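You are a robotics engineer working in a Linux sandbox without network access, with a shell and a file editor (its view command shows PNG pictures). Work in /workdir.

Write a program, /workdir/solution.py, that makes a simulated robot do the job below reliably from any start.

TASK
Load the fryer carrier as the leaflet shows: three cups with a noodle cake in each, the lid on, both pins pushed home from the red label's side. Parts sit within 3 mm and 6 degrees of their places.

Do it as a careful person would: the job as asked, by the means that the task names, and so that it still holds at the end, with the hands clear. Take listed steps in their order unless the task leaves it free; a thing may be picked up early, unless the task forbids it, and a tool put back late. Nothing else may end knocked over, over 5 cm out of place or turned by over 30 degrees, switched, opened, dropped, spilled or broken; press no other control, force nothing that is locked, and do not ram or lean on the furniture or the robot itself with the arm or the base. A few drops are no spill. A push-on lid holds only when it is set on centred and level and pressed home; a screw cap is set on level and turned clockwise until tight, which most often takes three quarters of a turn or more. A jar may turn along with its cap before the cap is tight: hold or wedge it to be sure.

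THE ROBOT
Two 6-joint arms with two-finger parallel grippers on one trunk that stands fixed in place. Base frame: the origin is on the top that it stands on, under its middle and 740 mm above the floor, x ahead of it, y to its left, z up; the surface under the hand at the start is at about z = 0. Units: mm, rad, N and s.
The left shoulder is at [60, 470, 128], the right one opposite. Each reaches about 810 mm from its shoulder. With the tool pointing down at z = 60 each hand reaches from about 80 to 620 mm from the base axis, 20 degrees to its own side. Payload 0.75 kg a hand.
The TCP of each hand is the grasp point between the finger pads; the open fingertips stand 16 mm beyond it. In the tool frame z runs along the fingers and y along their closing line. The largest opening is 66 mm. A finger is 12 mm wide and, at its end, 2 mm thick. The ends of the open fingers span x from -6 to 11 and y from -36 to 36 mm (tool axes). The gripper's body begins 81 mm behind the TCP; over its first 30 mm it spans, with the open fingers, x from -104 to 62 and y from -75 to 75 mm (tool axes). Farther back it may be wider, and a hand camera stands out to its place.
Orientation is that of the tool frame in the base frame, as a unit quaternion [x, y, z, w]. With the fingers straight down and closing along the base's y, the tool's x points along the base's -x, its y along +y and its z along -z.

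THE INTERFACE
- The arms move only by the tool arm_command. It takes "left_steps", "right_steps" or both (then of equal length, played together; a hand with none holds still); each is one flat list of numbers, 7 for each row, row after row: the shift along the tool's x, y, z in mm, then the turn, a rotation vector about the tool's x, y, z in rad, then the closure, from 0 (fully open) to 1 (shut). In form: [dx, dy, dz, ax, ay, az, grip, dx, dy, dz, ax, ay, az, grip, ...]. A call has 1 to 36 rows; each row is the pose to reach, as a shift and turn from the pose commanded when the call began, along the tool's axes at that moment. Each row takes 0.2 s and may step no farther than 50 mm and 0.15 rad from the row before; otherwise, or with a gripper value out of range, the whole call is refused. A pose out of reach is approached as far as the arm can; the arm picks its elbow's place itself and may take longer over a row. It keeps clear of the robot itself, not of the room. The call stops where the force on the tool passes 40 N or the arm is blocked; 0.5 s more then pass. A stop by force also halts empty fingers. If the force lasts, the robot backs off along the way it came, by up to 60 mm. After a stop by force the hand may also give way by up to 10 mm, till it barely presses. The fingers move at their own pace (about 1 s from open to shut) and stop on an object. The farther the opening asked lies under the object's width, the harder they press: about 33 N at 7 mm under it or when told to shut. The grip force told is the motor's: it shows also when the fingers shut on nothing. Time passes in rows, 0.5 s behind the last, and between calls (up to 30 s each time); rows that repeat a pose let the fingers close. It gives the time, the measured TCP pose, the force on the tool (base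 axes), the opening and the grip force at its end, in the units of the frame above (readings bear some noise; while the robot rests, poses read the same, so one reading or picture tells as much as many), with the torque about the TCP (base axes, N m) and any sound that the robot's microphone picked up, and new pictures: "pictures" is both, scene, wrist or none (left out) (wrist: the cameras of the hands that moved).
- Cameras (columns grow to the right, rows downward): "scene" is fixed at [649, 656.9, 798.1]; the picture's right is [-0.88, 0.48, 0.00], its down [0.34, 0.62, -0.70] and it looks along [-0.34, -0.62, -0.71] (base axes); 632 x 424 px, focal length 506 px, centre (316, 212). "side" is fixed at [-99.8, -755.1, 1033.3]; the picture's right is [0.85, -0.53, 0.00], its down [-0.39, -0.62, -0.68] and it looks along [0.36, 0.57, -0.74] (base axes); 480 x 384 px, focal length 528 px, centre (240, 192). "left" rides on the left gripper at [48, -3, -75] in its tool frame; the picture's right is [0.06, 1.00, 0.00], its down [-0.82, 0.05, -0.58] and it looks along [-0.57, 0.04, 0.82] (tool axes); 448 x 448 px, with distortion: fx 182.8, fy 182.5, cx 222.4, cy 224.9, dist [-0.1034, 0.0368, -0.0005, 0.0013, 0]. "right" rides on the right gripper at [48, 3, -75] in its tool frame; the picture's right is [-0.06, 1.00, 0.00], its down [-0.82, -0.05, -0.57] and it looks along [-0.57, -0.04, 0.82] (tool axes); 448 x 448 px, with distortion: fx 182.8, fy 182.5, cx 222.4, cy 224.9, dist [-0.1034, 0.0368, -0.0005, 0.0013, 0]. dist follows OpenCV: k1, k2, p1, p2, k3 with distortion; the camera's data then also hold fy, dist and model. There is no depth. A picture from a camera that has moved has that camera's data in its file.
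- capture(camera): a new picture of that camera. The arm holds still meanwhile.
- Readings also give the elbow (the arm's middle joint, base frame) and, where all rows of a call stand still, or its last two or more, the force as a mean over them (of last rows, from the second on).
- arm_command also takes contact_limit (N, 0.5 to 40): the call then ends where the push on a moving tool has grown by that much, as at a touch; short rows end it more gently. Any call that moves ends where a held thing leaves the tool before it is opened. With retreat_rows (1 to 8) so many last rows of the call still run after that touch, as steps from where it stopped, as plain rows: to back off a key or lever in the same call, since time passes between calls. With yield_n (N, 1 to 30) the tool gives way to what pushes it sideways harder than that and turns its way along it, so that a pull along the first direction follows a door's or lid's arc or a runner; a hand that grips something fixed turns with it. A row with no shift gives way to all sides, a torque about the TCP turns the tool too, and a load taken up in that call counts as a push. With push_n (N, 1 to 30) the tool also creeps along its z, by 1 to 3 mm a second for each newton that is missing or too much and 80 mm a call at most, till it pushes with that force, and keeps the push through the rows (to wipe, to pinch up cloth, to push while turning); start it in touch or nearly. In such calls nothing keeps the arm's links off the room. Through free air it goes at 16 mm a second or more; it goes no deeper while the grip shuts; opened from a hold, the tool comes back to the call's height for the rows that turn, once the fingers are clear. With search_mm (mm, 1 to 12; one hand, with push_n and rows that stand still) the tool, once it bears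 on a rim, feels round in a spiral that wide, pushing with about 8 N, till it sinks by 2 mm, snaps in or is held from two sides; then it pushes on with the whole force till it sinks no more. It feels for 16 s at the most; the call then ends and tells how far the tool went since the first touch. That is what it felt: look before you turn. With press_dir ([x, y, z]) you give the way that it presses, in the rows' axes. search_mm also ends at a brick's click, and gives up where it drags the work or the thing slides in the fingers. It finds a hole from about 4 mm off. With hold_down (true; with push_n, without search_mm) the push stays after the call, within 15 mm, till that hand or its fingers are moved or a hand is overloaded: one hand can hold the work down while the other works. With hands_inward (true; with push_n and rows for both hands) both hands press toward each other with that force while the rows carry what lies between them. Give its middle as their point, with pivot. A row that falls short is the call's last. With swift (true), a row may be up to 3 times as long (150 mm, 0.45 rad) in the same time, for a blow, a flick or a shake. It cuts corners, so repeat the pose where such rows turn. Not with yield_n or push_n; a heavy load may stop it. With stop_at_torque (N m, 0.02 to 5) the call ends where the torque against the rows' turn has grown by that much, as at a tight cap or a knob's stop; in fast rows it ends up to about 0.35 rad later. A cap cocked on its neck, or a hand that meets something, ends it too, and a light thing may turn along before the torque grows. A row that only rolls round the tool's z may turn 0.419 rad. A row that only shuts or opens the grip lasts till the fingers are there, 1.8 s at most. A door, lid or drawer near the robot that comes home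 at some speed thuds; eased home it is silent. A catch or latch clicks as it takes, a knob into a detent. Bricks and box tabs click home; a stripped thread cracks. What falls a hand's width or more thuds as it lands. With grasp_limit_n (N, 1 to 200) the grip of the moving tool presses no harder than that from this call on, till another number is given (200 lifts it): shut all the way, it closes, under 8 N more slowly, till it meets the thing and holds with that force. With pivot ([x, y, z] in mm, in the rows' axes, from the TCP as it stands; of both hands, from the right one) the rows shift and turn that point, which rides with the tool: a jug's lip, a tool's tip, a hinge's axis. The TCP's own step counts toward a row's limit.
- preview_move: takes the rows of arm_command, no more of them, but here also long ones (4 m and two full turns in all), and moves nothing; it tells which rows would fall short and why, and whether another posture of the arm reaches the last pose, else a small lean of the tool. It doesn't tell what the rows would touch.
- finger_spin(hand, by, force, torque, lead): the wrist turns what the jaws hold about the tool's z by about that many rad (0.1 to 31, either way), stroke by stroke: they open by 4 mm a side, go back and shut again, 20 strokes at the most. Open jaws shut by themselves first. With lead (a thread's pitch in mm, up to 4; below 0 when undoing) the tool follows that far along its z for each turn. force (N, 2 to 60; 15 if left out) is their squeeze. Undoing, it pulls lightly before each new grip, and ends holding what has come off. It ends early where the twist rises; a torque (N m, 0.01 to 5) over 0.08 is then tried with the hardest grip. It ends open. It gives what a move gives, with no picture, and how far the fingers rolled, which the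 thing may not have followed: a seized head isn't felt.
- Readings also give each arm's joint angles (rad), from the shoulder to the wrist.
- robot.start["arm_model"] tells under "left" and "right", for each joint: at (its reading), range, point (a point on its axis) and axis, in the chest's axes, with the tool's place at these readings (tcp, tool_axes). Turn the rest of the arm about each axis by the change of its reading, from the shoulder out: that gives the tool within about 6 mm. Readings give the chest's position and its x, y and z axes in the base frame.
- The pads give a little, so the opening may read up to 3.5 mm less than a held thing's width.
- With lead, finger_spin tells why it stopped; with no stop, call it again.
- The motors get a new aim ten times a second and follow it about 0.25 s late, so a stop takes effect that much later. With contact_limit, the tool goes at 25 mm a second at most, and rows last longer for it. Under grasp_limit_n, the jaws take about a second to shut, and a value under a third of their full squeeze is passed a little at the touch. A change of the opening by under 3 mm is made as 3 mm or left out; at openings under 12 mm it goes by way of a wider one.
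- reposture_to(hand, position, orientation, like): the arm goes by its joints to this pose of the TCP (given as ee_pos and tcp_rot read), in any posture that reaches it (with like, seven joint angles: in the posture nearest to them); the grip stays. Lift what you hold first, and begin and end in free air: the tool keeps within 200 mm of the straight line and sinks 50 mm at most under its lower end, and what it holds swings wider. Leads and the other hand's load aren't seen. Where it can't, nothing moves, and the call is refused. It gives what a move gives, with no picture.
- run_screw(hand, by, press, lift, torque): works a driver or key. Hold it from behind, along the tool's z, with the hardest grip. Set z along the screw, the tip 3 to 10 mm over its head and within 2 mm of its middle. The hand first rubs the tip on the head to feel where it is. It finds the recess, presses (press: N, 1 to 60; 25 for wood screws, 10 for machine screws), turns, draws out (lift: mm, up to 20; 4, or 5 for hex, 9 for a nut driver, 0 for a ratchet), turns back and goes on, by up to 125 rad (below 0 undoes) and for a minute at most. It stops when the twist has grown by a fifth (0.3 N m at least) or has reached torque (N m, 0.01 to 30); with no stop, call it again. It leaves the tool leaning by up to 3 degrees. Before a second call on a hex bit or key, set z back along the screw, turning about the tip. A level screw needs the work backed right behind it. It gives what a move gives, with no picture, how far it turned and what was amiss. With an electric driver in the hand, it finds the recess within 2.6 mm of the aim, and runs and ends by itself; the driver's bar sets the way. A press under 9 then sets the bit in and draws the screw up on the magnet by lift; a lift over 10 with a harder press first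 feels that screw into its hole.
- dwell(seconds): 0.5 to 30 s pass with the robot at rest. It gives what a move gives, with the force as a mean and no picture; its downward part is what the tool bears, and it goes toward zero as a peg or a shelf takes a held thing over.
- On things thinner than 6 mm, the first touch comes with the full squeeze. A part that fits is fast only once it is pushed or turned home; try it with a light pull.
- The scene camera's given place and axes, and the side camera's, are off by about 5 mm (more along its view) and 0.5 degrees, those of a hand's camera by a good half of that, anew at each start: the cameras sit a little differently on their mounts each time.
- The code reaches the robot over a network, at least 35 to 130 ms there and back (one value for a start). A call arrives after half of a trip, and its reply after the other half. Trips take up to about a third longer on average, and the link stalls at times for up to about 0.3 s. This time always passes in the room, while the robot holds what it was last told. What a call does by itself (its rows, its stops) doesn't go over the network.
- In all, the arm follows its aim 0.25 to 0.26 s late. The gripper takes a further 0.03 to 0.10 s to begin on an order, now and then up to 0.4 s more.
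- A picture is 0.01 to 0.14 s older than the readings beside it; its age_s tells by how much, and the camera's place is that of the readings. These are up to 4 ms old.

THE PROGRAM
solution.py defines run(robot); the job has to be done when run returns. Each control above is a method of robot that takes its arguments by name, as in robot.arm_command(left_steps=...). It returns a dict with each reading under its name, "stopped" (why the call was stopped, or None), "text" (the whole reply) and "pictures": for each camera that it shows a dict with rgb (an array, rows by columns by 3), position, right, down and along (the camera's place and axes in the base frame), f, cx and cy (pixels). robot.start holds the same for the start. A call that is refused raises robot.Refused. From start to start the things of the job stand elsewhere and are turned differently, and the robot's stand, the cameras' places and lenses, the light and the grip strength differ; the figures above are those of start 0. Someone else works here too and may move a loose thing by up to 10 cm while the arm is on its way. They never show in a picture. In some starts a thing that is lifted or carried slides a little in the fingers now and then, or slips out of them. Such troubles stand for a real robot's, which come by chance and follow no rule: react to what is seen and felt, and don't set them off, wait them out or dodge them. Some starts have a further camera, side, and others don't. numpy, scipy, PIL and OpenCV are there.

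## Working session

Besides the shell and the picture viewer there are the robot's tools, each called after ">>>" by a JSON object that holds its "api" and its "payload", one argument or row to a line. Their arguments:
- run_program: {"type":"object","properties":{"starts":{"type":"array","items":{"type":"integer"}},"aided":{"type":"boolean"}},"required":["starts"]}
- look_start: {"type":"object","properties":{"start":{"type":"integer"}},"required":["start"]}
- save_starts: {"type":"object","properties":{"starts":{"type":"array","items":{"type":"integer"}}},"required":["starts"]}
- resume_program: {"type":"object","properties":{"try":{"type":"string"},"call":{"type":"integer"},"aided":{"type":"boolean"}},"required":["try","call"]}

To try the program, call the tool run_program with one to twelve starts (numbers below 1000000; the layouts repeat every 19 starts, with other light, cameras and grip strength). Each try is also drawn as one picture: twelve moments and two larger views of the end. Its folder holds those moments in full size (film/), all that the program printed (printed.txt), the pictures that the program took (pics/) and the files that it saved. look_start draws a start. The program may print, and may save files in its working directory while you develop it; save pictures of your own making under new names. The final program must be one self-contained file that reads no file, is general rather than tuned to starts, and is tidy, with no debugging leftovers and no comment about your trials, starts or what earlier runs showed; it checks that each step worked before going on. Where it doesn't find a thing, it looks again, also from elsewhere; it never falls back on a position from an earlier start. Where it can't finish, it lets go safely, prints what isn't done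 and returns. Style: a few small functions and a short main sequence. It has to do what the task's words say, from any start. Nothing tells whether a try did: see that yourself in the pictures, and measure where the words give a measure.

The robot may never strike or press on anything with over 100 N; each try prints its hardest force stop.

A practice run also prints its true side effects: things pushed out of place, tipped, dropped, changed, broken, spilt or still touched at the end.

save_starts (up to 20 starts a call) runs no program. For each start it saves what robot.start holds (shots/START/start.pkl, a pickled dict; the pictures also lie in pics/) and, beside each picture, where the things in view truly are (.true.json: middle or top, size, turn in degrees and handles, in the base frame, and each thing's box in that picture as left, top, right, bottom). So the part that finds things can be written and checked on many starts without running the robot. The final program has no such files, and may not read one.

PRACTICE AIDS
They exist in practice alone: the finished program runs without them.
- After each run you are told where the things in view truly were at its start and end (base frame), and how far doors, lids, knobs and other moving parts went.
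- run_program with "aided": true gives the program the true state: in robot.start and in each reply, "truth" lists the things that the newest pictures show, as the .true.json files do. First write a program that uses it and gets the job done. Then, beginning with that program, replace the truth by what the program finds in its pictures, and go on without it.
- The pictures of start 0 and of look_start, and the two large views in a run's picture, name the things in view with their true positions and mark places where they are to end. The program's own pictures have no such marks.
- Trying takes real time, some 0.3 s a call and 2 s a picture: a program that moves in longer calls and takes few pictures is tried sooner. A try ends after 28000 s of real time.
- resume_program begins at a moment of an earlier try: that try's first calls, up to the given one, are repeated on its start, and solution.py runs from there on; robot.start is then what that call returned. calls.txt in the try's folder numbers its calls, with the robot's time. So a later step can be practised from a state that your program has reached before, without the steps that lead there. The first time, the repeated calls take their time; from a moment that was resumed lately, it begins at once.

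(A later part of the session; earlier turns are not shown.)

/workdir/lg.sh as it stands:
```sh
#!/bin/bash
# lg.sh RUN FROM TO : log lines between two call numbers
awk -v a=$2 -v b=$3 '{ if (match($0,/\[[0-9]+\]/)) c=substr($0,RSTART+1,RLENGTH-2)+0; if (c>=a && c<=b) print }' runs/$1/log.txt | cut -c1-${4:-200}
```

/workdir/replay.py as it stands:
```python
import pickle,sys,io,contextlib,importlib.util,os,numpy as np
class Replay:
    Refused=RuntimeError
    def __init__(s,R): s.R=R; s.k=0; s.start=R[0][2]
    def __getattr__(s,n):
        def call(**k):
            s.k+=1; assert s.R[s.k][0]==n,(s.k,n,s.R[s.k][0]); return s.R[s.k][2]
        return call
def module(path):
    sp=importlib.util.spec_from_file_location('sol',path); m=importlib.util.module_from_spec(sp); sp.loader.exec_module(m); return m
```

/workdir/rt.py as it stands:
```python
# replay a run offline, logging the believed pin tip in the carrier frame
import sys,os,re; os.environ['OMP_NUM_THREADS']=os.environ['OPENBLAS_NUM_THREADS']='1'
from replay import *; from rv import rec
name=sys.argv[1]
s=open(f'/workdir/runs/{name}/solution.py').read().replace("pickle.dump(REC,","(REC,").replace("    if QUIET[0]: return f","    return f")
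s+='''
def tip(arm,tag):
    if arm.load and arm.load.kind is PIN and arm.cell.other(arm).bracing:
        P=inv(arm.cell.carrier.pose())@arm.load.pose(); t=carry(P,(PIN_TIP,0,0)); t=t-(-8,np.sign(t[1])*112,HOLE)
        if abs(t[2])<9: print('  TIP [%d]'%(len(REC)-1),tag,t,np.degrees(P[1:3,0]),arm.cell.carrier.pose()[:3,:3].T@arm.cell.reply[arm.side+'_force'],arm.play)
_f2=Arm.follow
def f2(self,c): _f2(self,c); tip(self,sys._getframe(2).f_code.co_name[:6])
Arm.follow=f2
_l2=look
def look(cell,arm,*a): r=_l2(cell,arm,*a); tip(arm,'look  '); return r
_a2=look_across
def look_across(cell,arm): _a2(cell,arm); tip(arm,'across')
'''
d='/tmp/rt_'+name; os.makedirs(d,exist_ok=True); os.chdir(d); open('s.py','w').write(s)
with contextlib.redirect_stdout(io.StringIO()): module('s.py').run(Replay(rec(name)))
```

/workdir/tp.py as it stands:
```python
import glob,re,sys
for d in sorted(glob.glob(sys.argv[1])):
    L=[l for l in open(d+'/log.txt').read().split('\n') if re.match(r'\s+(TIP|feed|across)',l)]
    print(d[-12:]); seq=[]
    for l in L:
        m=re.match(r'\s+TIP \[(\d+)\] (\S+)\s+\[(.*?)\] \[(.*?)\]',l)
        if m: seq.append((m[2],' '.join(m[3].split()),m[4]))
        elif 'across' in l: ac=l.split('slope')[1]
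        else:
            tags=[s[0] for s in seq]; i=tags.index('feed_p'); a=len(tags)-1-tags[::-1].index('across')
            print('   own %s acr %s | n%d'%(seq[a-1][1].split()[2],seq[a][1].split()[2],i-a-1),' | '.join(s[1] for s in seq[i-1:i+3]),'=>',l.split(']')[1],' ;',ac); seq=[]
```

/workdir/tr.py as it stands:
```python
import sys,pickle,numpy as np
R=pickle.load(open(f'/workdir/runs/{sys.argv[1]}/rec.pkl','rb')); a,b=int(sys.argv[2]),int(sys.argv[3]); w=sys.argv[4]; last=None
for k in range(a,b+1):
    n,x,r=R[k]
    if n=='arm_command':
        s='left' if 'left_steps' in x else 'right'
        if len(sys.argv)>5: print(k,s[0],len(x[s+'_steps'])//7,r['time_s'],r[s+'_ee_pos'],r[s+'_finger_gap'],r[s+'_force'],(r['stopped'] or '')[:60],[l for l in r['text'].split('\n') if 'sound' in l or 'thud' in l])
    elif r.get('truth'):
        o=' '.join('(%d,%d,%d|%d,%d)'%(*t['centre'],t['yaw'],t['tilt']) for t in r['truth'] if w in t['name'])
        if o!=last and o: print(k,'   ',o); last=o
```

>>> {"api": "run_program", "payload": {
  "starts": [136,137,138,140,141,142,143,144],
  "aided": true
}}

```text
start 136: the program ran to its end; ended at 786 s after 471 calls; force stops 0; side effects: none; picture: runs/051_start136/film.png
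truly, at the start (base frame, mm): fryer carrier middle [429.0, 16.0, 43.0], turned -92.0 degrees; perforated steel cup middle [254.0, 18.0, 23.0], turned -108.0 degrees; small noodle cake middle [327.0, -252.0, 22.0], turned -104.0 degrees; perforated steel cup middle [400.0, 343.0, 23.0], turned 8.0 degrees; small noodle cake middle [371.0, -341.0, 22.0], turned -64.0 degrees; perforated steel cup middle [403.0, 257.0, 23.0], turned -117.0 degrees; small noodle cake middle [453.0, -284.0, 22.0], turned -24.0 degrees; carrier lid middle [583.0, 311.0, 16.0], turned 42.0 degrees; brass locking pin middle [145.0, 256.0, 9.0], turned 19.0 degrees; brass locking pin middle [244.0, -80.0, 9.0], turned -29.0 degrees; white cake dish middle [380.0, -304.0, 8.0], turned -104.0 degrees; leaflet middle [684.0, -212.0, 133.0], turned -89.0 degrees
truly, at the end (base frame, mm): fryer carrier middle [437.0, 7.0, 43.0], turned -99.0 degrees; perforated steel cup middle [354.0, -49.0, 31.0], turned -90.0 degrees; small noodle cake middle [355.0, -49.0, 30.0], turned -89.0 degrees; perforated steel cup middle [363.0, 19.0, 31.0], turned 28.0 degrees; small noodle cake middle [371.0, 85.0, 30.0], turned -116.0 degrees; perforated steel cup middle [373.0, 85.0, 31.0], turned -155.0 degrees; small noodle cake middle [362.0, 21.0, 30.0], turned 4.0 degrees; carrier lid middle [363.0, 17.0, 70.0], turned -99.0 degrees; brass locking pin middle [377.0, 130.0, 67.0], turned -99.0 degrees; brass locking pin middle [344.0, -92.0, 67.0], turned -99.0 degrees; white cake dish middle [380.0, -304.0, 8.0], turned -104.0 degrees

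start 137: the program ran to its end; ended at 799 s after 454 calls; force stops 0; side effects: none; picture: runs/051_start137/film.png
truly, at the start (base frame, mm): fryer carrier middle [343.0, 46.0, 43.0], turned -90.0 degrees; perforated steel cup middle [158.0, 66.0, 23.0], turned 130.0 degrees; small noodle cake middle [226.0, -188.0, 22.0], turned -81.0 degrees; perforated steel cup middle [206.0, 366.0, 23.0], turned -19.0 degrees; small noodle cake middle [302.0, -251.0, 22.0], turned -41.0 degrees; perforated steel cup middle [88.0, 217.0, 23.0], turned -179.0 degrees; small noodle cake middle [355.0, -167.0, 22.0], turned -1.0 degrees; carrier lid middle [469.0, 435.0, 16.0], turned -35.0 degrees; brass locking pin middle [386.0, 241.0, 9.0], turned -89.0 degrees; brass locking pin middle [172.0, 254.0, 9.0], turned -170.0 degrees; white cake dish middle [296.0, -214.0, 8.0], turned -81.0 degrees; leaflet middle [597.0, -241.0, 133.0], turned -83.0 degrees
truly, at the end (base frame, mm): fryer carrier middle [340.0, 47.0, 43.0], turned -91.0 degrees; perforated steel cup middle [266.0, 48.0, 31.0], turned 100.0 degrees; small noodle cake middle [263.0, -20.0, 30.0], turned -55.0 degrees; perforated steel cup middle [267.0, 116.0, 31.0], turned -80.0 degrees; small noodle cake middle [268.0, 115.0, 30.0], turned 78.0 degrees; perforated steel cup middle [264.0, -19.0, 31.0], turned -164.0 degrees; small noodle cake middle [266.0, 48.0, 30.0], turned -3.0 degrees; carrier lid middle [265.0, 48.0, 70.0], turned -91.0 degrees; brass locking pin middle [260.0, -63.0, 67.0], turned -91.0 degrees; brass locking pin middle [264.0, 161.0, 67.0], turned -91.0 degrees; white cake dish middle [296.0, -214.0, 8.0], turned -81.0 degrees; leaflet middle [597.0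, -241.0, 133.0], turned -83.0 degrees
[185] Setback: the right arm stopped in row 1 (right hand): the held thing left the tool; the commanded pose is now the measured one

start 138: the program ran to its end; ended at 834 s after 490 calls; force stops 0; side effects: none; picture: runs/051_start138/film.png
truly, at the start (base frame, mm): fryer carrier middle [428.0, 1.0, 43.0], turned -87.0 degrees; perforated steel cup middle [114.0, 87.0, 23.0], turned -75.0 degrees; small noodle cake middle [343.0, -267.0, 22.0], turned -91.0 degrees; perforated steel cup middle [206.0, 16.0, 23.0], turned -152.0 degrees; small noodle cake middle [407.0, -342.0, 22.0], turned -51.0 degrees; perforated steel cup middle [475.0, 232.0, 23.0], turned 89.0 degrees; small noodle cake middle [473.0, -268.0, 22.0], turned -11.0 degrees; carrier lid middle [589.0, 323.0, 16.0], turned -90.0 degrees; brass locking pin middle [230.0, 371.0, 9.0], turned -162.0 degrees; brass locking pin middle [288.0, 247.0, 9.0], turned -36.0 degrees; white cake dish middle [407.0, -304.0, 8.0], turned -91.0 degrees; leaflet middle [675.0, -181.0, 133.0], turned -89.0 degrees
truly, at the end (base frame, mm): fryer carrier middle [423.0, -1.0, 43.0], turned -88.0 degrees; perforated steel cup middle [346.0, 66.0, 31.0], turned -72.0 degrees; small noodle cake middle [348.0, -2.0, 30.0], turned -80.0 degrees; perforated steel cup middle [350.0, -71.0, 31.0], turned -83.0 degrees; small noodle cake middle [349.0, -73.0, 30.0], turned 51.0 degrees; perforated steel cup middle [349.0, -3.0, 31.0], turned 77.0 degrees; small noodle cake middle [346.0, 67.0, 30.0], turned -6.0 degrees; carrier lid middle [348.0, -2.0, 70.0], turned -88.0 degrees; brass locking pin middle [342.0, 109.0, 67.0], turned -88.0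 degrees; brass locking pin middle [349.0, -115.0, 67.0], turned -88.0 degrees; white cake dish middle [407.0, -304.0, 8.0], turned -91.0 degrees
[201] Setback: the right arm stopped in row 1 (right hand): the held thing left the tool; the commanded pose is now the measured one
[401] Setback: the pin is not where it was

start 140: the program ran to its end; ended at 881 s after 460 calls; force stops 0; side effects: none; picture: runs/051_start140/film.png
truly, at the start (base frame, mm): fryer carrier middle [398.0, 87.0, 43.0], turned -91.0 degrees; perforated steel cup middle [206.0, 337.0, 23.0], turned 31.0 degrees; small noodle cake middle [182.0, -169.0, 22.0], turned -76.0 degrees; perforated steel cup middle [168.0, 91.0, 23.0], turned -142.0 degrees; small noodle cake middle [263.0, -226.0, 22.0], turned -36.0 degrees; perforated steel cup middle [406.0, 289.0, 23.0], turned 12.0 degrees; small noodle cake middle [308.0, -138.0, 22.0], turned 4.0 degrees; carrier lid middle [633.0, 316.0, 16.0], turned 82.0 degrees; brass locking pin middle [236.0, 240.0, 9.0], turned -14.0 degrees; brass locking pin middle [130.0, 197.0, 9.0], turned -168.0 degrees; white cake dish middle [254.0, -189.0, 8.0], turned -76.0 degrees; leaflet middle [664.0, -102.0, 133.0], turned -95.0 degrees
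truly, at the end (base frame, mm): fryer carrier middle [394.0, 88.0, 43.0], turned -91.0 degrees; perforated steel cup middle [319.0, 89.0, 31.0], turned 45.0 degrees; small noodle cake middle [318.0, 89.0, 30.0], turned 12.0 degrees; perforated steel cup middle [318.0, 21.0, 31.0], turned -112.0 degrees; small noodle cake middle [321.0, 156.0, 30.0], turned -66.0 degrees; perforated steel cup middle [321.0, 156.0, 31.0], turned -35.0 degrees; small noodle cake middle [316.0, 21.0, 30.0], turned 25.0 degrees; carrier lid middle [319.0, 89.0, 70.0], turned 89.0 degrees; brass locking pin middle [319.0, 202.0, 67.0], turned -91.0 degrees; brass locking pin middle [314.0, -23.0, 67.0], turned -91.0 degrees; white cake dish middle [254.0, -189.0, 8.0], turned -76.0 degrees
[224] Setback: the cake needs another grasp
[232] Setback: the cake needs another grasp

start 141: the program ran to its end; ended at 800 s after 447 calls; force stops 0; side effects: none; picture: runs/051_start141/film.png
truly, at the start (base frame, mm): fryer carrier middle [424.0, 12.0, 43.0], turned -92.0 degrees; perforated steel cup middle [211.0, 58.0, 23.0], turned 174.0 degrees; small noodle cake middle [341.0, -218.0, 22.0], turned -100.0 degrees; perforated steel cup middle [184.0, 246.0, 23.0], turned 65.0 degrees; small noodle cake middle [393.0, -302.0, 22.0], turned -60.0 degrees; perforated steel cup middle [621.0, 316.0, 23.0], turned 117.0 degrees; small noodle cake middle [470.0, -239.0, 22.0], turned -20.0 degrees; carrier lid middle [277.0, 364.0, 16.0], turned -178.0 degrees; brass locking pin middle [173.0, -47.0, 9.0], turned 84.0 degrees; brass locking pin middle [262.0, -33.0, 9.0], turned 17.0 degrees; white cake dish middle [399.0, -265.0, 8.0], turned -100.0 degrees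; leaflet middle [675.0, -262.0, 133.0], turned -93.0 degrees
truly, at the end (base frame, mm): fryer carrier middle [417.0, 13.0, 43.0], turned -93.0 degrees; perforated steel cup middle [339.0, -51.0, 31.0], turned 157.0 degrees; small noodle cake middle [339.0, -52.0, 30.0], turned -40.0 degrees; perforated steel cup middle [343.0, 17.0, 31.0], turned 77.0 degrees; small noodle cake middle [347.0, 86.0, 30.0], turned -114.0 degrees; perforated steel cup middle [347.0, 85.0, 31.0], turned 56.0 degrees; small noodle cake middle [344.0, 17.0, 30.0], turned -7.0 degrees; carrier lid middle [342.0, 18.0, 70.0], turned 86.0 degrees; brass locking pin middle [333.0, -95.0, 67.0], turned -93.0 degrees; brass locking pin middle [346.0, 129.0, 67.0], turned -93.0 degrees; white cake dish middle [399.0, -265.0, 8.0], turned -100.0 degrees; leaflet middle [675.0, -262.0, 133.0], turned -93.0 degrees

start 142: the program ran to its end; ended at 926 s after 530 calls; force stops 0; side effects: none; picture: runs/051_start142/film.png
truly, at the start (base frame, mm): fryer carrier middle [401.0, 123.0, 43.0], turned -84.0 degrees; perforated steel cup middle [225.0, 407.0, 23.0], turned 153.0 degrees; small noodle cake middle [185.0, -110.0, 22.0], turned -110.0 degrees; perforated steel cup middle [188.0, 296.0, 23.0], turned -91.0 degrees; small noodle cake middle [220.0, -203.0, 22.0], turned -70.0 degrees; perforated steel cup middle [361.0, 494.0, 23.0], turned 154.0 degrees; small noodle cake middle [307.0, -156.0, 22.0], turned -30.0 degrees; carrier lid middle [549.0, 435.0, 16.0], turned 14.0 degrees; brass locking pin middle [431.0, 308.0, 9.0], turned 72.0 degrees; brass locking pin middle [157.0, 205.0, 9.0], turned -57.0 degrees; white cake dish middle [233.0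, -168.0, 8.0], turned -110.0 degrees; leaflet middle [664.0, -46.0, 133.0], turned -88.0 degrees
truly, at the end (base frame, mm): fryer carrier middle [396.0, 123.0, 43.0], turned -84.0 degrees; perforated steel cup middle [314.0, 182.0, 31.0], turned 103.0 degrees; small noodle cake middle [328.0, 46.0, 30.0], turned -82.0 degrees; perforated steel cup middle [322.0, 115.0, 31.0], turned -56.0 degrees; small noodle cake middle [315.0, 182.0, 30.0], turned -120.0 degrees; perforated steel cup middle [329.0, 47.0, 31.0], turned 102.0 degrees; small noodle cake middle [322.0, 114.0, 30.0], turned -105.0 degrees; carrier lid middle [322.0, 114.0, 70.0], turned -84.0 degrees; brass locking pin middle [307.0, 226.0, 67.0], turned -84.0 degrees; brass locking pin middle [331.0, 3.0, 67.0], turned -84.0 degrees; white cake dish middle [233.0, -168.0, 8.0], turned -110.0 degrees
[264] Setback: the left arm stopped in row 3 (left hand): the held thing left the tool; the commanded pose is now the measured one

start 143: the program ran to its end; ended at 802 s after 435 calls; force stops 0; side effects: none; picture: runs/051_start143/film.png
truly, at the start (base frame, mm): fryer carrier middle [350.0, 48.0, 43.0], turned -88.0 degrees; perforated steel cup middle [425.0, 314.0, 23.0], turned -74.0 degrees; small noodle cake middle [246.0, -173.0, 22.0], turned -97.0 degrees; perforated steel cup middle [539.0, 281.0, 23.0], turned 0.0 degrees; small noodle cake middle [302.0, -255.0, 22.0], turned -57.0 degrees; perforated steel cup middle [331.0, 247.0, 23.0], turned -12.0 degrees; small noodle cake middle [375.0, -189.0, 22.0], turned -17.0 degrees; carrier lid middle [242.0, 452.0, 16.0], turned 47.0 degrees; brass locking pin middle [195.0, 228.0, 9.0], turned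 100.0 degrees; brass locking pin middle [171.0, 84.0, 9.0], turned 137.0 degrees; white cake dish middle [306.0, -218.0, 8.0], turned -97.0 degrees; leaflet middle [598.0, -235.0, 133.0], turned -87.0 degrees
truly, at the end (base frame, mm): fryer carrier middle [344.0, 42.0, 43.0], turned -87.0 degrees; perforated steel cup middle [270.0, 38.0, 31.0], turned -115.0 degrees; small noodle cake middle [273.0, -28.0, 30.0], turned -95.0 degrees; perforated steel cup middle [273.0, -29.0, 31.0], turned -42.0 degrees; perforated steel cup middle [267.0, 107.0, 31.0], turned -10.0 degrees; carrier lid middle [270.0, 38.0, 70.0], turned 93.0 degrees; brass locking pin middle [261.0, 150.0, 67.0], turned -88.0 degrees; brass locking pin middle [272.0, -74.0, 67.0], turned -87.0 degrees; white cake dish middle [306.0, -218.0, 8.0], turned -97.0 degrees; leaflet middle [598.0, -235.0, 133.0], turned -87.0 degrees

start 144: the program ran to its end; ended at 1224 s after 695 calls; force stops 0; side effects: none; picture: runs/051_start144/film.png
truly, at the start (base frame, mm): fryer carrier middle [357.0, 69.0, 43.0], turned -99.0 degrees; perforated steel cup middle [168.0, 162.0, 23.0], turned -121.0 degrees; small noodle cake middle [241.0, -219.0, 22.0], turned -93.0 degrees; perforated steel cup middle [165.0, 331.0, 23.0], turned 6.0 degrees; small noodle cake middle [302.0, -297.0, 22.0], turned -53.0 degrees; perforated steel cup middle [267.0, 291.0, 23.0], turned -75.0 degrees; small noodle cake middle [371.0, -226.0, 22.0], turned -13.0 degrees; carrier lid middle [501.0, 278.0, 16.0], turned -3.0 degrees; brass locking pin middle [41.0, 182.0, 9.0], turned -148.0 degrees; brass locking pin middle [163.0, 19.0, 9.0], turned -37.0 degrees; white cake dish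 middle [304.0, -259.0, 8.0], turned -93.0 degrees; leaflet middle [621.0, -194.0, 133.0], turned -91.0 degrees
truly, at the end (base frame, mm): fryer carrier middle [348.0, 77.0, 43.0], turned -100.0 degrees; perforated steel cup middle [287.0, 157.0, 31.0], turned -153.0 degrees; small noodle cake middle [288.0, 158.0, 30.0], turned 31.0 degrees; carrier lid middle [275.0, 90.0, 70.0], turned -100.0 degrees; brass locking pin middle [292.0, 201.0, 67.0], turned -100.0 degrees; brass locking pin middle [252.0, -19.0, 67.0], turned -100.0 degrees; white cake dish middle [304.0, -259.0, 8.0], turned -93.0 degrees; leaflet middle [621.0, -194.0, 133.0], turned -91.0 degrees
[215] Setback: the cake has slipped
[452] Setback: the pin is not where it was
[594] Setback: the pin doesn't go in
```

```bash
cd /workdir && python3 br.py '051*'; for a in "137 172 200" "138 188 212" "142 250 275" "144 196 225"; do set -- $a; echo "== $1"; ./lg.sh 051_start$1 $2 $3 150 | grep -v "  fit\|settle\|yellow 0"; done
```

```text
051_start136 left brace y -20 post -113 dist 92 turn 0 shift 0 [('0', '19.4')]
051_start136 right brace y 17 post 111 dist 95 turn 0 shift 0 [('0', '-0.6'), ('2', '-0.2'), ('-2', '13.0'), ('4', '0.0'), ('-4', '19.2')]
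051_start137 left brace y -20 post -113 dist 92 turn 0 shift 0 [('0', '18.5')]
051_start137 right brace y -12 post 116 dist 124 turn -1 shift 2 [('0', '1.0'), ('2', '21.2')]
051_start138 left brace y -18 post -112 dist 94 turn 0 shift 0 [('0', '19.1')]
051_start138 right brace y 14 post 111 dist 98 turn 0 shift 0 [('0', '23.8')]
051_start140 left brace y -17 post -111 dist 95 turn 0 shift 0 [('0', '22.4')]
051_start140 right brace y 19 post 117 dist 93 turn 0 shift 1 [('0', '0.6'), ('2', '21.5')]
051_start141 left brace y -16 post -121 dist 96 turn 0 shift 0 [('0', '22.0')]
051_start141 right brace y 17 post 112 dist 95 turn 0 shift 0 [('0', '26.3')]
051_start142 left brace y -16 post -111 dist 96 turn 0 shift 1 [('0', '22.0')]
051_start142 right brace y -11 post 116 dist 123 turn 0 shift 1 [('0', '21.3')]
051_start143 left brace y -19 post -107 dist 93 turn 0 shift 1 [('0', '23.3')]
051_start143 right brace y 23 post 115 dist 89 turn 0 shift 0 [('0', '19.5')]
051_start144 left brace y -12 post -109 dist 100 turn 0 shift 0 [('0', '22.1')]
051_start144 right brace y 23 post 101 dist 89 turn 0 shift 1 [('0', '0.3'), ('2', '-0.0'), ('-2', '-0.1'), ('4', '11.8'), ('-4', '-0.3')]
051_start144 right brace y -6 post 103 dist 118 turn -1 shift 2 [('0', '-0.3'), ('2', '22.2')]
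== 137
  yellow 2 0.00
  OFF [173] 1.1 [-0.5 -1. ] [0. 0.]
Done: cake 1
   call 173 cpu 54 rier(343,46,43|-90,0) cup(269,47,31|100,0) cake(268,-21,30|-54,0) cup(270,115,31|-79,0) cup(268,-21,31|-164,0)
PICK [173] cake right cost 2.8 [ 357.3 -166.7   41.3] pitch 0.25 [ 0.8  0.2  1.9 -0.   0.7  0. ]
  lower [182] True 2 [ 0.2  0.3 -0.2] [ 0.   0.1 -0. ] [0.7, 0.4, 4.5]
  load [184] cake ref [-1.1 -0.  -0.2] [ 0.1 -0.1 -0. ]
   [185] ['stopped in row 1 (right hand): the held thing left the tool; the commanded pose is now the measured one']
Setback: the right arm stopped in row 1 (right hand): the held thing left the tool; the commanded pose is now the measured one
  load [192] cake  [-0.2  0.  -0.8] [ 0.  -0.1  0. ]
  load [194] cake  [-0.3  0.  -0.9] [ 0. -0. -0.]
  ENTRY a cake right 0.25 -0.4 0.3 0.0 1.4 -1.1 0.4 -0.1 0.0
  lower [198] True 2 [-0.7 -0.6 -2. ] [-0.5  0.2 -0.1] [-0.3, -3.6, 1.9]
== 138
  OFF [188] 1.6 [-0.4 -1.5] [-1. -2.]
Done: cake 1
   call 188 cpu 51 rier(428,1,43|-87,0) cup(350,65,31|-72,0) cup(356,-71,31|-82,0) cake(355,-73,30|52,0) cup(353,-2,31|79,0)
PICK [188] cake right cost 2.4 [ 343.  -267.3   41.3] pitch 0.25 [ 0.6  0.   2.2 -0.   0.6  0.2]
  lower [197] True 2 [-1.2  1.8 -0.6] [0.4 0.1 0.5] [0.9, 1.7, 4.7]
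  load [200] cake ref [-0.4 -0.  -0.1] [ 0.1 -0.1 -0. ]
   [201] ['stopped in row 1 (right hand): the held thing left the tool; the commanded pose is now the measured one']
Setback: the right arm stopped in row 1 (right hand): the held thing left the tool; the commanded pose is now the measured one
  load [208] cake  [-0.1 -0.  -0.5] [ 0.1 -0.1 -0. ]
  load [210] cake  [-0.2 -0.  -0.8] [ 0.1 -0.  -0. ]
  ENTRY a cake right 0.24 0.6 0.4 0.7 -0.7 -0.2 1.1 -0.7 1.0
== 142
  load [251] cake ref [-0.2 -0.  -0. ] [-0.1 -0.  -0. ]
  load [255] cake  [-0.  -0.  -0.5] [-0.1 -0.   0. ]
  load [257] cake  [-0.   0.  -0.6] [-0.1 -0.  -0. ]
  ENTRY a cake left 0.04 -0.2 -0.5 -0.6 -0.8 -1.5 0.1 -2.0 0.0
   [264] ['stopped in row 3 (left hand): the held thing left the tool; the commanded pose is now the measured one']
Setback: the left arm stopped in row 3 (left hand): the held thing left the tool; the commanded pose is now the measured one
  load [271] cake  [-0.2 -0.  -2.7] [-0.1 -0.1  0. ]
  load [273] cake  [-0.2 -0.  -2.8] [ 0.  -0.1 -0. ]
  ENTRY a cake left 0.04 0.0 -0.4 -2.0 -0.9 -0.5 0.7 -4.7 14.0
== 144
  yellow 2 0.00
  OFF [199] 1.1 [0.6 0.9] [0. 1.]
Done: cake 2
   call 199 cpu 56 rier(357,69,43|-99,0) cup(273,12,31|166,0) cake(284,81,30|-115,0) cup(294,148,31|-152,0) cup(284,80,31|-143,0) cake(275,12,30|25,0)
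PICK [199] cake right cost 5.4 [ 298.8 -298.    40.6] pitch 0.62 [ 0.2  0.1  2.2  0.6  1.1 -2.3]
  lower [208] True 2 [1.  0.9 0.7] [ 0.1 -0.2 -0.1] [2.1, -0.3, 6.4]
   [209] ['stopped in row 4 (right hand): the held thing left the tool; the commanded pose is now the measured one']
  load [211] cake ref [-1.7  0.  -0.3] [-0.  -0.2  0. ]
   [214] ['heard: thud']
Setback: the cake has slipped
```

```bash
cd /workdir && python3 tr.py 051_start144 205 260 noodle v | cut -c1-170 | head -34; ./lg.sh 051_start144 215 300 150 | grep -v "  fit\|settle\|yellow 0" | head -30; python3 tr.py 051_start142 255 285 noodle v | cut -c1-150
```

```text
205     (284,81,30|-115,0) (302,-297,22|-53,0) (275,12,30|25,0)
206 r 3 380.3 [297.8, -303.0, 59.5] 65.9 [1.4, -1.1, 5.2]  []
207 r 5 381.9 [299.1, -303.2, 38.7] 65.9 [2.3, 1.1, 5.9]  []
208 r 3 383.1 [299.1, -303.1, 33.8] 65.9 [2.1, -0.3, 6.4]  []
209 r 4 386.5 [298.6, -303.7, 32.7] 41.6 [0.3, 0.2, 0.5] stopped in row 4 (right hand): the held thing left the tool; []
210 r 3 387.7 [298.6, -303.6, 32.8] 41.3 [0.8, -0.5, -0.9]  []
211     (284,81,30|-115,0) (301,-296,22|-48,0) (275,12,30|25,0)
212 r 7 390.1 [302.0, -303.1, 75.7] 41.3 [-0.1, 0.9, -8.8]  []
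213 r 4 391.6 [303.7, -301.9, 146.0] 41.3 [0.7, 0.2, -7.8]  []
214 r 27 397.8 [289.3, 150.0, 163.1] 41.0 [-0.1, 0.5, 1.3]  ['heard: thud']
215     (284,81,30|-115,0) (332,-108,18|-65,0) (275,12,30|25,0)
217 r 4 399.9 [289.5, 150.3, 162.7] 56.0 [4.4, 9.8, 5.3]  []
218 r 4 401.3 [288.8, 148.4, 202.1] 56.0 [6.3, 16.4, 1.7]  []
219 r 4 403.0 [289.2, 148.4, 205.1] 65.9 [4.7, 11.8, -0.6]  []
222 r 26 409.4 [313.9, -478.3, 224.1] 65.9 [10.2, 0.7, 3.0]  []
223 l 6 411.2 [287.5, 456.2, 309.4] 65.6 [0.4, 1.7, -7.9]  []
225 l 14 414.8 [220.7, 316.1, 309.9] 65.6 [1.1, 1.1, -7.0]  []
227 l 12 418.0 [108.6, 254.8, 311.1] 65.6 [0.7, -0.2, -7.2]  []
229 l 13 421.4 [-40.6, 251.4, 307.9] 65.6 [3.2, 5.1, -8.9]  []
231 l 15 425.2 [205.5, 75.8, 311.6] 65.6 [-4.8, 11.8, -8.6]  []
233 l 9 427.8 [323.5, 162.8, 311.5] 65.6 [-8.6, 8.5, -7.2]  []
235 l 9 430.4 [429.3, 304.6, 311.3] 65.6 [-11.9, 3.6, -9.1]  []
237 l 9 432.9 [465.9, 461.4, 313.4] 65.6 [-11.6, -0.6, -8.3]  []
239 l 13 436.4 [320.5, 462.0, 231.6] 65.6 [8.1, -0.6, 4.9]  []
240 r 6 438.2 [287.6, -460.7, 308.5] 65.9 [2.2, -0.7, -6.8]  []
242 r 13 441.6 [226.8, -331.7, 310.2] 65.9 [0.5, -1.4, -6.9]  []
244 r 12 444.8 [125.8, -250.6, 306.8] 65.9 [0.4, -6.8, -8.3]  []
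246 r 13 448.2 [-16.4, -255.3, 310.9] 65.9 [1.6, 0.5, -6.7]  []
248 r 14 451.8 [192.5, -85.7, 306.3] 65.9 [-5.0, -10.4, -7.3]  []
250 r 8 454.2 [318.3, -167.2, 307.8] 65.9 [-6.3, -6.8, -7.2]  []
252 r 10 457.0 [432.0, -306.0, 306.7] 65.9 [-10.4, -5.1, -6.9]  []
254 r 8 459.4 [458.1, -439.4, 307.6] 65.9 [-10.9, 0.4, -7.3]  []
256 r 13 462.8 [315.1, -479.3, 227.9] 65.9 [10.4, 1.1, 3.8]  []
259 r 33 477.7 [303.9, -34.2, 140.7] 65.9 [-7.0, -14.4, -4.8]  []
Setback: the cake has slipped
CONFIRM [258] cake True sure [ 324. -104.] [ 326.1 -104.3] 0 err 6.9 0 tilt 0.0
CONFIRM [269] cake True sure [ 326.1 -104.3] [ 326.2 -104.6] 0 err 6.7 0 tilt 0.0
PICK [269] cake right cost 3.1 [ 325.7 -102.7   37.1] pitch 0.05 [ 0.9  0.4  1.6 -0.   1.  -1. ]
  lower [278] True 2 [-0.5  0.6 -1.3] [-0.1  0.2 -0. ] [0.2, 0.9, 4.7]
   [279] ['stopped in row 2 (right hand): the held thing left the tool; the commanded pose is now the measured one']
  load [281] cake ref [0.4 0.  0.1] [-0.1  0.1 -0. ]
  load [286] cake  [0.  0.1 0.3] [-0.  0.  0.]
  lower [288] True 2 [-0.5  0.2  0.2] [-0.1  0.1  0.1] [0.2, 2.5, 5.0]
PICK [290] cake left cost 2.4 [129.5 -61.9  37.1] pitch 0.05 [ 1.4  0.7  1.2  0.1  1.2 -0.3]
255     (333,46,30|-83,0) (320,181,143|-22,1) (328,115,30|-106,0)
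256 l 6 467.2 [323.6, 187.7, 101.3] 41.2 [1.6, -1.5, 5.2]  []
257     (333,46,30|-83,0) (323,183,84|-22,0) (328,115,30|-106,0)
258 l 2 468.7 [322.9, 186.2, 89.8] 41.2 [2.0, -1.0, 4.5]  []
259 l 2 469.6 [321.9, 185.6, 89.6] 41.2 [2.2, -2.6, 2.2]  []
260 l 2 470.6 [321.6, 186.3, 88.3] 41.2 [5.0, -4.7, 1.7]  []
261 l 2 471.6 [321.9, 186.6, 88.3] 41.2 [0.3, -1.0, -5.7]  []
262 l 2 472.5 [322.1, 185.3, 90.3] 41.2 [-0.9, 1.4, -6.2]  []
263     (333,46,30|-83,0) (321,181,73|-22,0) (328,115,30|-106,0)
264 l 3 474.5 [322.2, 185.2, 82.5] 41.2 [0.1, -0.5, -0.7] stopped in row 3 (left hand): the held thing left the tool;  []
265     (333,46,30|-83,0) (323,179,65|-26,18) (328,115,30|-106,0)
266 l 10 477.1 [322.3, 184.4, 200.1] 41.2 [0.0, 0.9, -8.6]  []
267     (333,46,30|-83,0) (323,180,183|-26,14) (328,115,30|-106,0)
268     (333,46,30|-83,0) (323,181,183|-26,14) (328,115,30|-106,0)
270 l 21 482.3 [318.9, 185.1, 163.4] 41.2 [-0.8, -0.7, 3.1]  []
271     (333,46,30|-83,0) (317,181,146|-116,14) (328,115,30|-106,0)
272 l 6 484.5 [320.7, 187.2, 99.4] 41.2 [2.4, -0.9, 5.0]  []
273     (333,46,30|-83,0) (319,183,82|-117,14) (328,115,30|-106,0)
274 l 2 486.1 [320.7, 185.7, 87.9] 41.2 [2.5, -1.5, 4.2]  []
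275 l 2 487.0 [319.5, 185.8, 86.3] 41.2 [-4.9, 6.9, 0.8]  []
276     (333,46,30|-83,0) (318,181,69|-116,14) (328,115,30|-106,0)
277 l 2 488.1 [320.8, 185.3, 81.1] 41.2 [0.9, 0.4, 4.4]  []
278 l 4 489.4 [319.1, 184.9, 73.2] 40.9 [0.8, 0.8, 4.0]  []
279 l 4 491.2 [318.9, 185.0, 72.8] 66.1 [2.0, -0.9, 4.2]  []
280 l 6 492.9 [318.2, 185.0, 135.3] 66.1 [0.4, -0.5, -5.8]  []
281     (333,46,30|-83,0) (322,185,62|-122,29) (328,115,30|-106,0)
282 l 2 494.4 [318.6, 184.4, 153.8] 66.1 [0.1, 0.7, -7.6]  []
283 l 17 498.4 [320.5, 186.0, 164.2] 66.1 [8.5, -8.6, 1.4]  []
284 l 4 499.7 [320.5, 186.0, 164.2] 66.1 [8.0, -7.0, 1.7]  []
```

```bash
cd /workdir && (for s in 144 136 137 140; do echo 051_start$s; done | xargs -P2 -n1 python3 rt.py); python3 tp.py '/tmp/rt_051*'
```

```text
051_start136
   own 0.2 acr -1.8 | n1 -2.1 0.6 -0.3 | 1.2 -0. 0.2 | 2.7 0.6 -0. | 2.6 0.5 1.1 =>  0 19.4  ;  67.5 0.3 -> 66.1 -0.7 [(67.0, 0)]
   own -3.5 acr -3.5 | n3 -2.1 0.7 0.1 | -0.6 -1.5 -1.2 | -1.1 -2.1 -1.7 | -0.8 -2. -1. =>  0 -0.6  ;  64.2 -0.5 -> 64.2 -0.5 [(67.0, 1)]
   own 0.1 acr 0.1 | n7 -2.2 -0.4 2.5 | 0.1 -0.1 2.4 | 0.3 -0.4 1.7 | 0.2 -1.3 2.3 =>  2 -0.2  ;  67.4 0.3 -> 67.4 0.3 [(70.0, 2)]
   own 3.3 acr 3.3 | n7 -2.7 -0.4 -1.6 | 0.3 -0.2 -1.7 | 2.2 -0.9 -1.5 | 1.7 0.1 -4.2 =>  -2 13.0  ;  70.8 -0.0 -> 70.8 -0.0 [(71.0, 1)]
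   own -4.1 acr -4.1 | n1 -3.1 -0.5 4.3 | 0.2 -0.5 6.1 | -0.3 -1.7 4.2 | -0.3 -1.4 4.8 =>  4 0.0  ;  63.5 -0.2 -> 63.5 -0.2 [(65.0, 1)]
   own 3.8 acr 3.8 | n1 -2.7 0.3 -3.3 | 0.9 -0.4 -3. | 1.6 0. -4. | 1.6 0.3 -4.4 =>  -4 19.2  ;  71.4 -0.1 -> 71.4 -0.1 [(73.0, 2)]
051_start137
   own -1.6 acr -3.5 | n8 -3. 0.3 -0.1 | -1.2 2. -0.8 | 1.5 -0.2 -1.1 | 1.2 -0.4 0.8 =>  0 18.5  ;  66.0 -0.3 -> 64.3 -0.5 [(65.0, 1)]
   own -1.1 acr -1.1 | n1 -2.6 -1. 0.2 | -0.5 0.5 -1.3 | -0.1 0.6 -1.3 | -0.3 0.1 -1.5 =>  0 1.0  ;  66.4 0.0 -> 66.4 0.0 [(65.0, 2)]
   own -0.8 acr -0.8 | n6 -3. -0.6 2.2 | 0.8 -0.8 4.2 | 2.9 0.1 2.2 | 2.7 -0.1 1.9 =>  2 21.2  ;  66.6 0.2 -> 66.6 0.2 [(65.0, 2)]
051_start140
   own -1.3 acr -2.1 | n1 -1.9 -0.3 0.5 | 0.4 -0.2 0.2 | 3. 0.5 -0.3 | 2.6 0.4 0.2 =>  0 22.4  ;  66.3 -0.2 -> 65.2 0.4 [(65.0, 1)]
   own -0.1 acr 1.6 | n1 -2. -0.2 -0.4 | -0. 0.2 -1. | -0.3 -0.1 -1.5 | -0.4 -0.5 -2.7 =>  0 0.6  ;  67.6 -0.3 -> 68.5 1.2 [(67.0, 0)]
   own -1.4 acr -2.1 | n2 -1.9 -0.2 2.5 | 0.2 -0. 3.8 | 0.2 -1. 1.2 | 0.1 -1.1 1.6 =>  2 21.5  ;  66.6 -1.0 -> 66.0 -1.3 [(66.0, 2)]
051_start144
   own -0.3 acr -1.5 | n2 -1.8 0. -0.1 | 1.6 0.5 1.3 | 3.2 0.8 0.4 | 2.8 0.6 0.7 =>  0 22.1  ;  66.9 0.5 -> 66.4 -0.9 [(66.0, 1)]
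   own 1.2 acr 1.2 | n4 -2.2 -0.2 0.5 | -0.9 -1.6 0.5 | -0.5 -2. -0.9 | -0.5 -2.2 -1.5 =>  0 0.3  ;  68.8 -0.2 -> 68.8 -0.2 [(67.0, 6)]
   own -2.4 acr -2.4 | n7 -2.4 0.4 1.8 | 0.2 -2. 1.3 | 0.4 -2.2 1.2 | 0.5 -2.3 2.1 =>  2 -0.0  ;  65.2 -0.3 -> 65.2 -0.3 [(64.0, 6)]
   own 1. acr 1. | n8 -3. 1. -3.5 | -0.2 0.3 -2. | 0.6 -0.9 -2.3 | 0.4 -1. -2. =>  -2 -0.1  ;  68.5 0.0 -> 68.5 0.0 [(67.0, 6)]
   own -3. acr -3. | n8 -1.2 -0.1 5.1 | 0.8 -1.2 2.9 | 2. -0.1 2.7 | 2.1 -0.6 3. =>  4 11.8  ;  64.7 -0.3 -> 64.7 -0.3 [(63.0, 7)]
   own 4.4 acr 4.4 | n8 -2.5 -0.8 -3.5 | -1. -0.1 -5.3 | -0.9 -0.9 -5.8 | -0.5 -1.1 -5.2 =>  -4 -0.3  ;  71.9 0.1 -> 71.9 0.1 [(70.0, 7)]
   own 0.8 acr 0.8 | n2 -2.3 -0.3 0.2 | 0.1 -1.1 -0.5 | 0.3 -0.8 -0.9 | -0.1 -1. -0.7 =>  0 -0.3  ;  68.0 0.6 -> 68.0 0.6 [(67.0, 3)]
   own 0.3 acr 0.3 | n2 -2.4 -0.2 1.4 | 0.4 1.2 2.7 | 2.7 -0.4 1.9 | 2.7 -0.1 2. =>  2 22.2  ;  67.6 0.3 -> 67.6 0.3 [(66.0, 3)]
```

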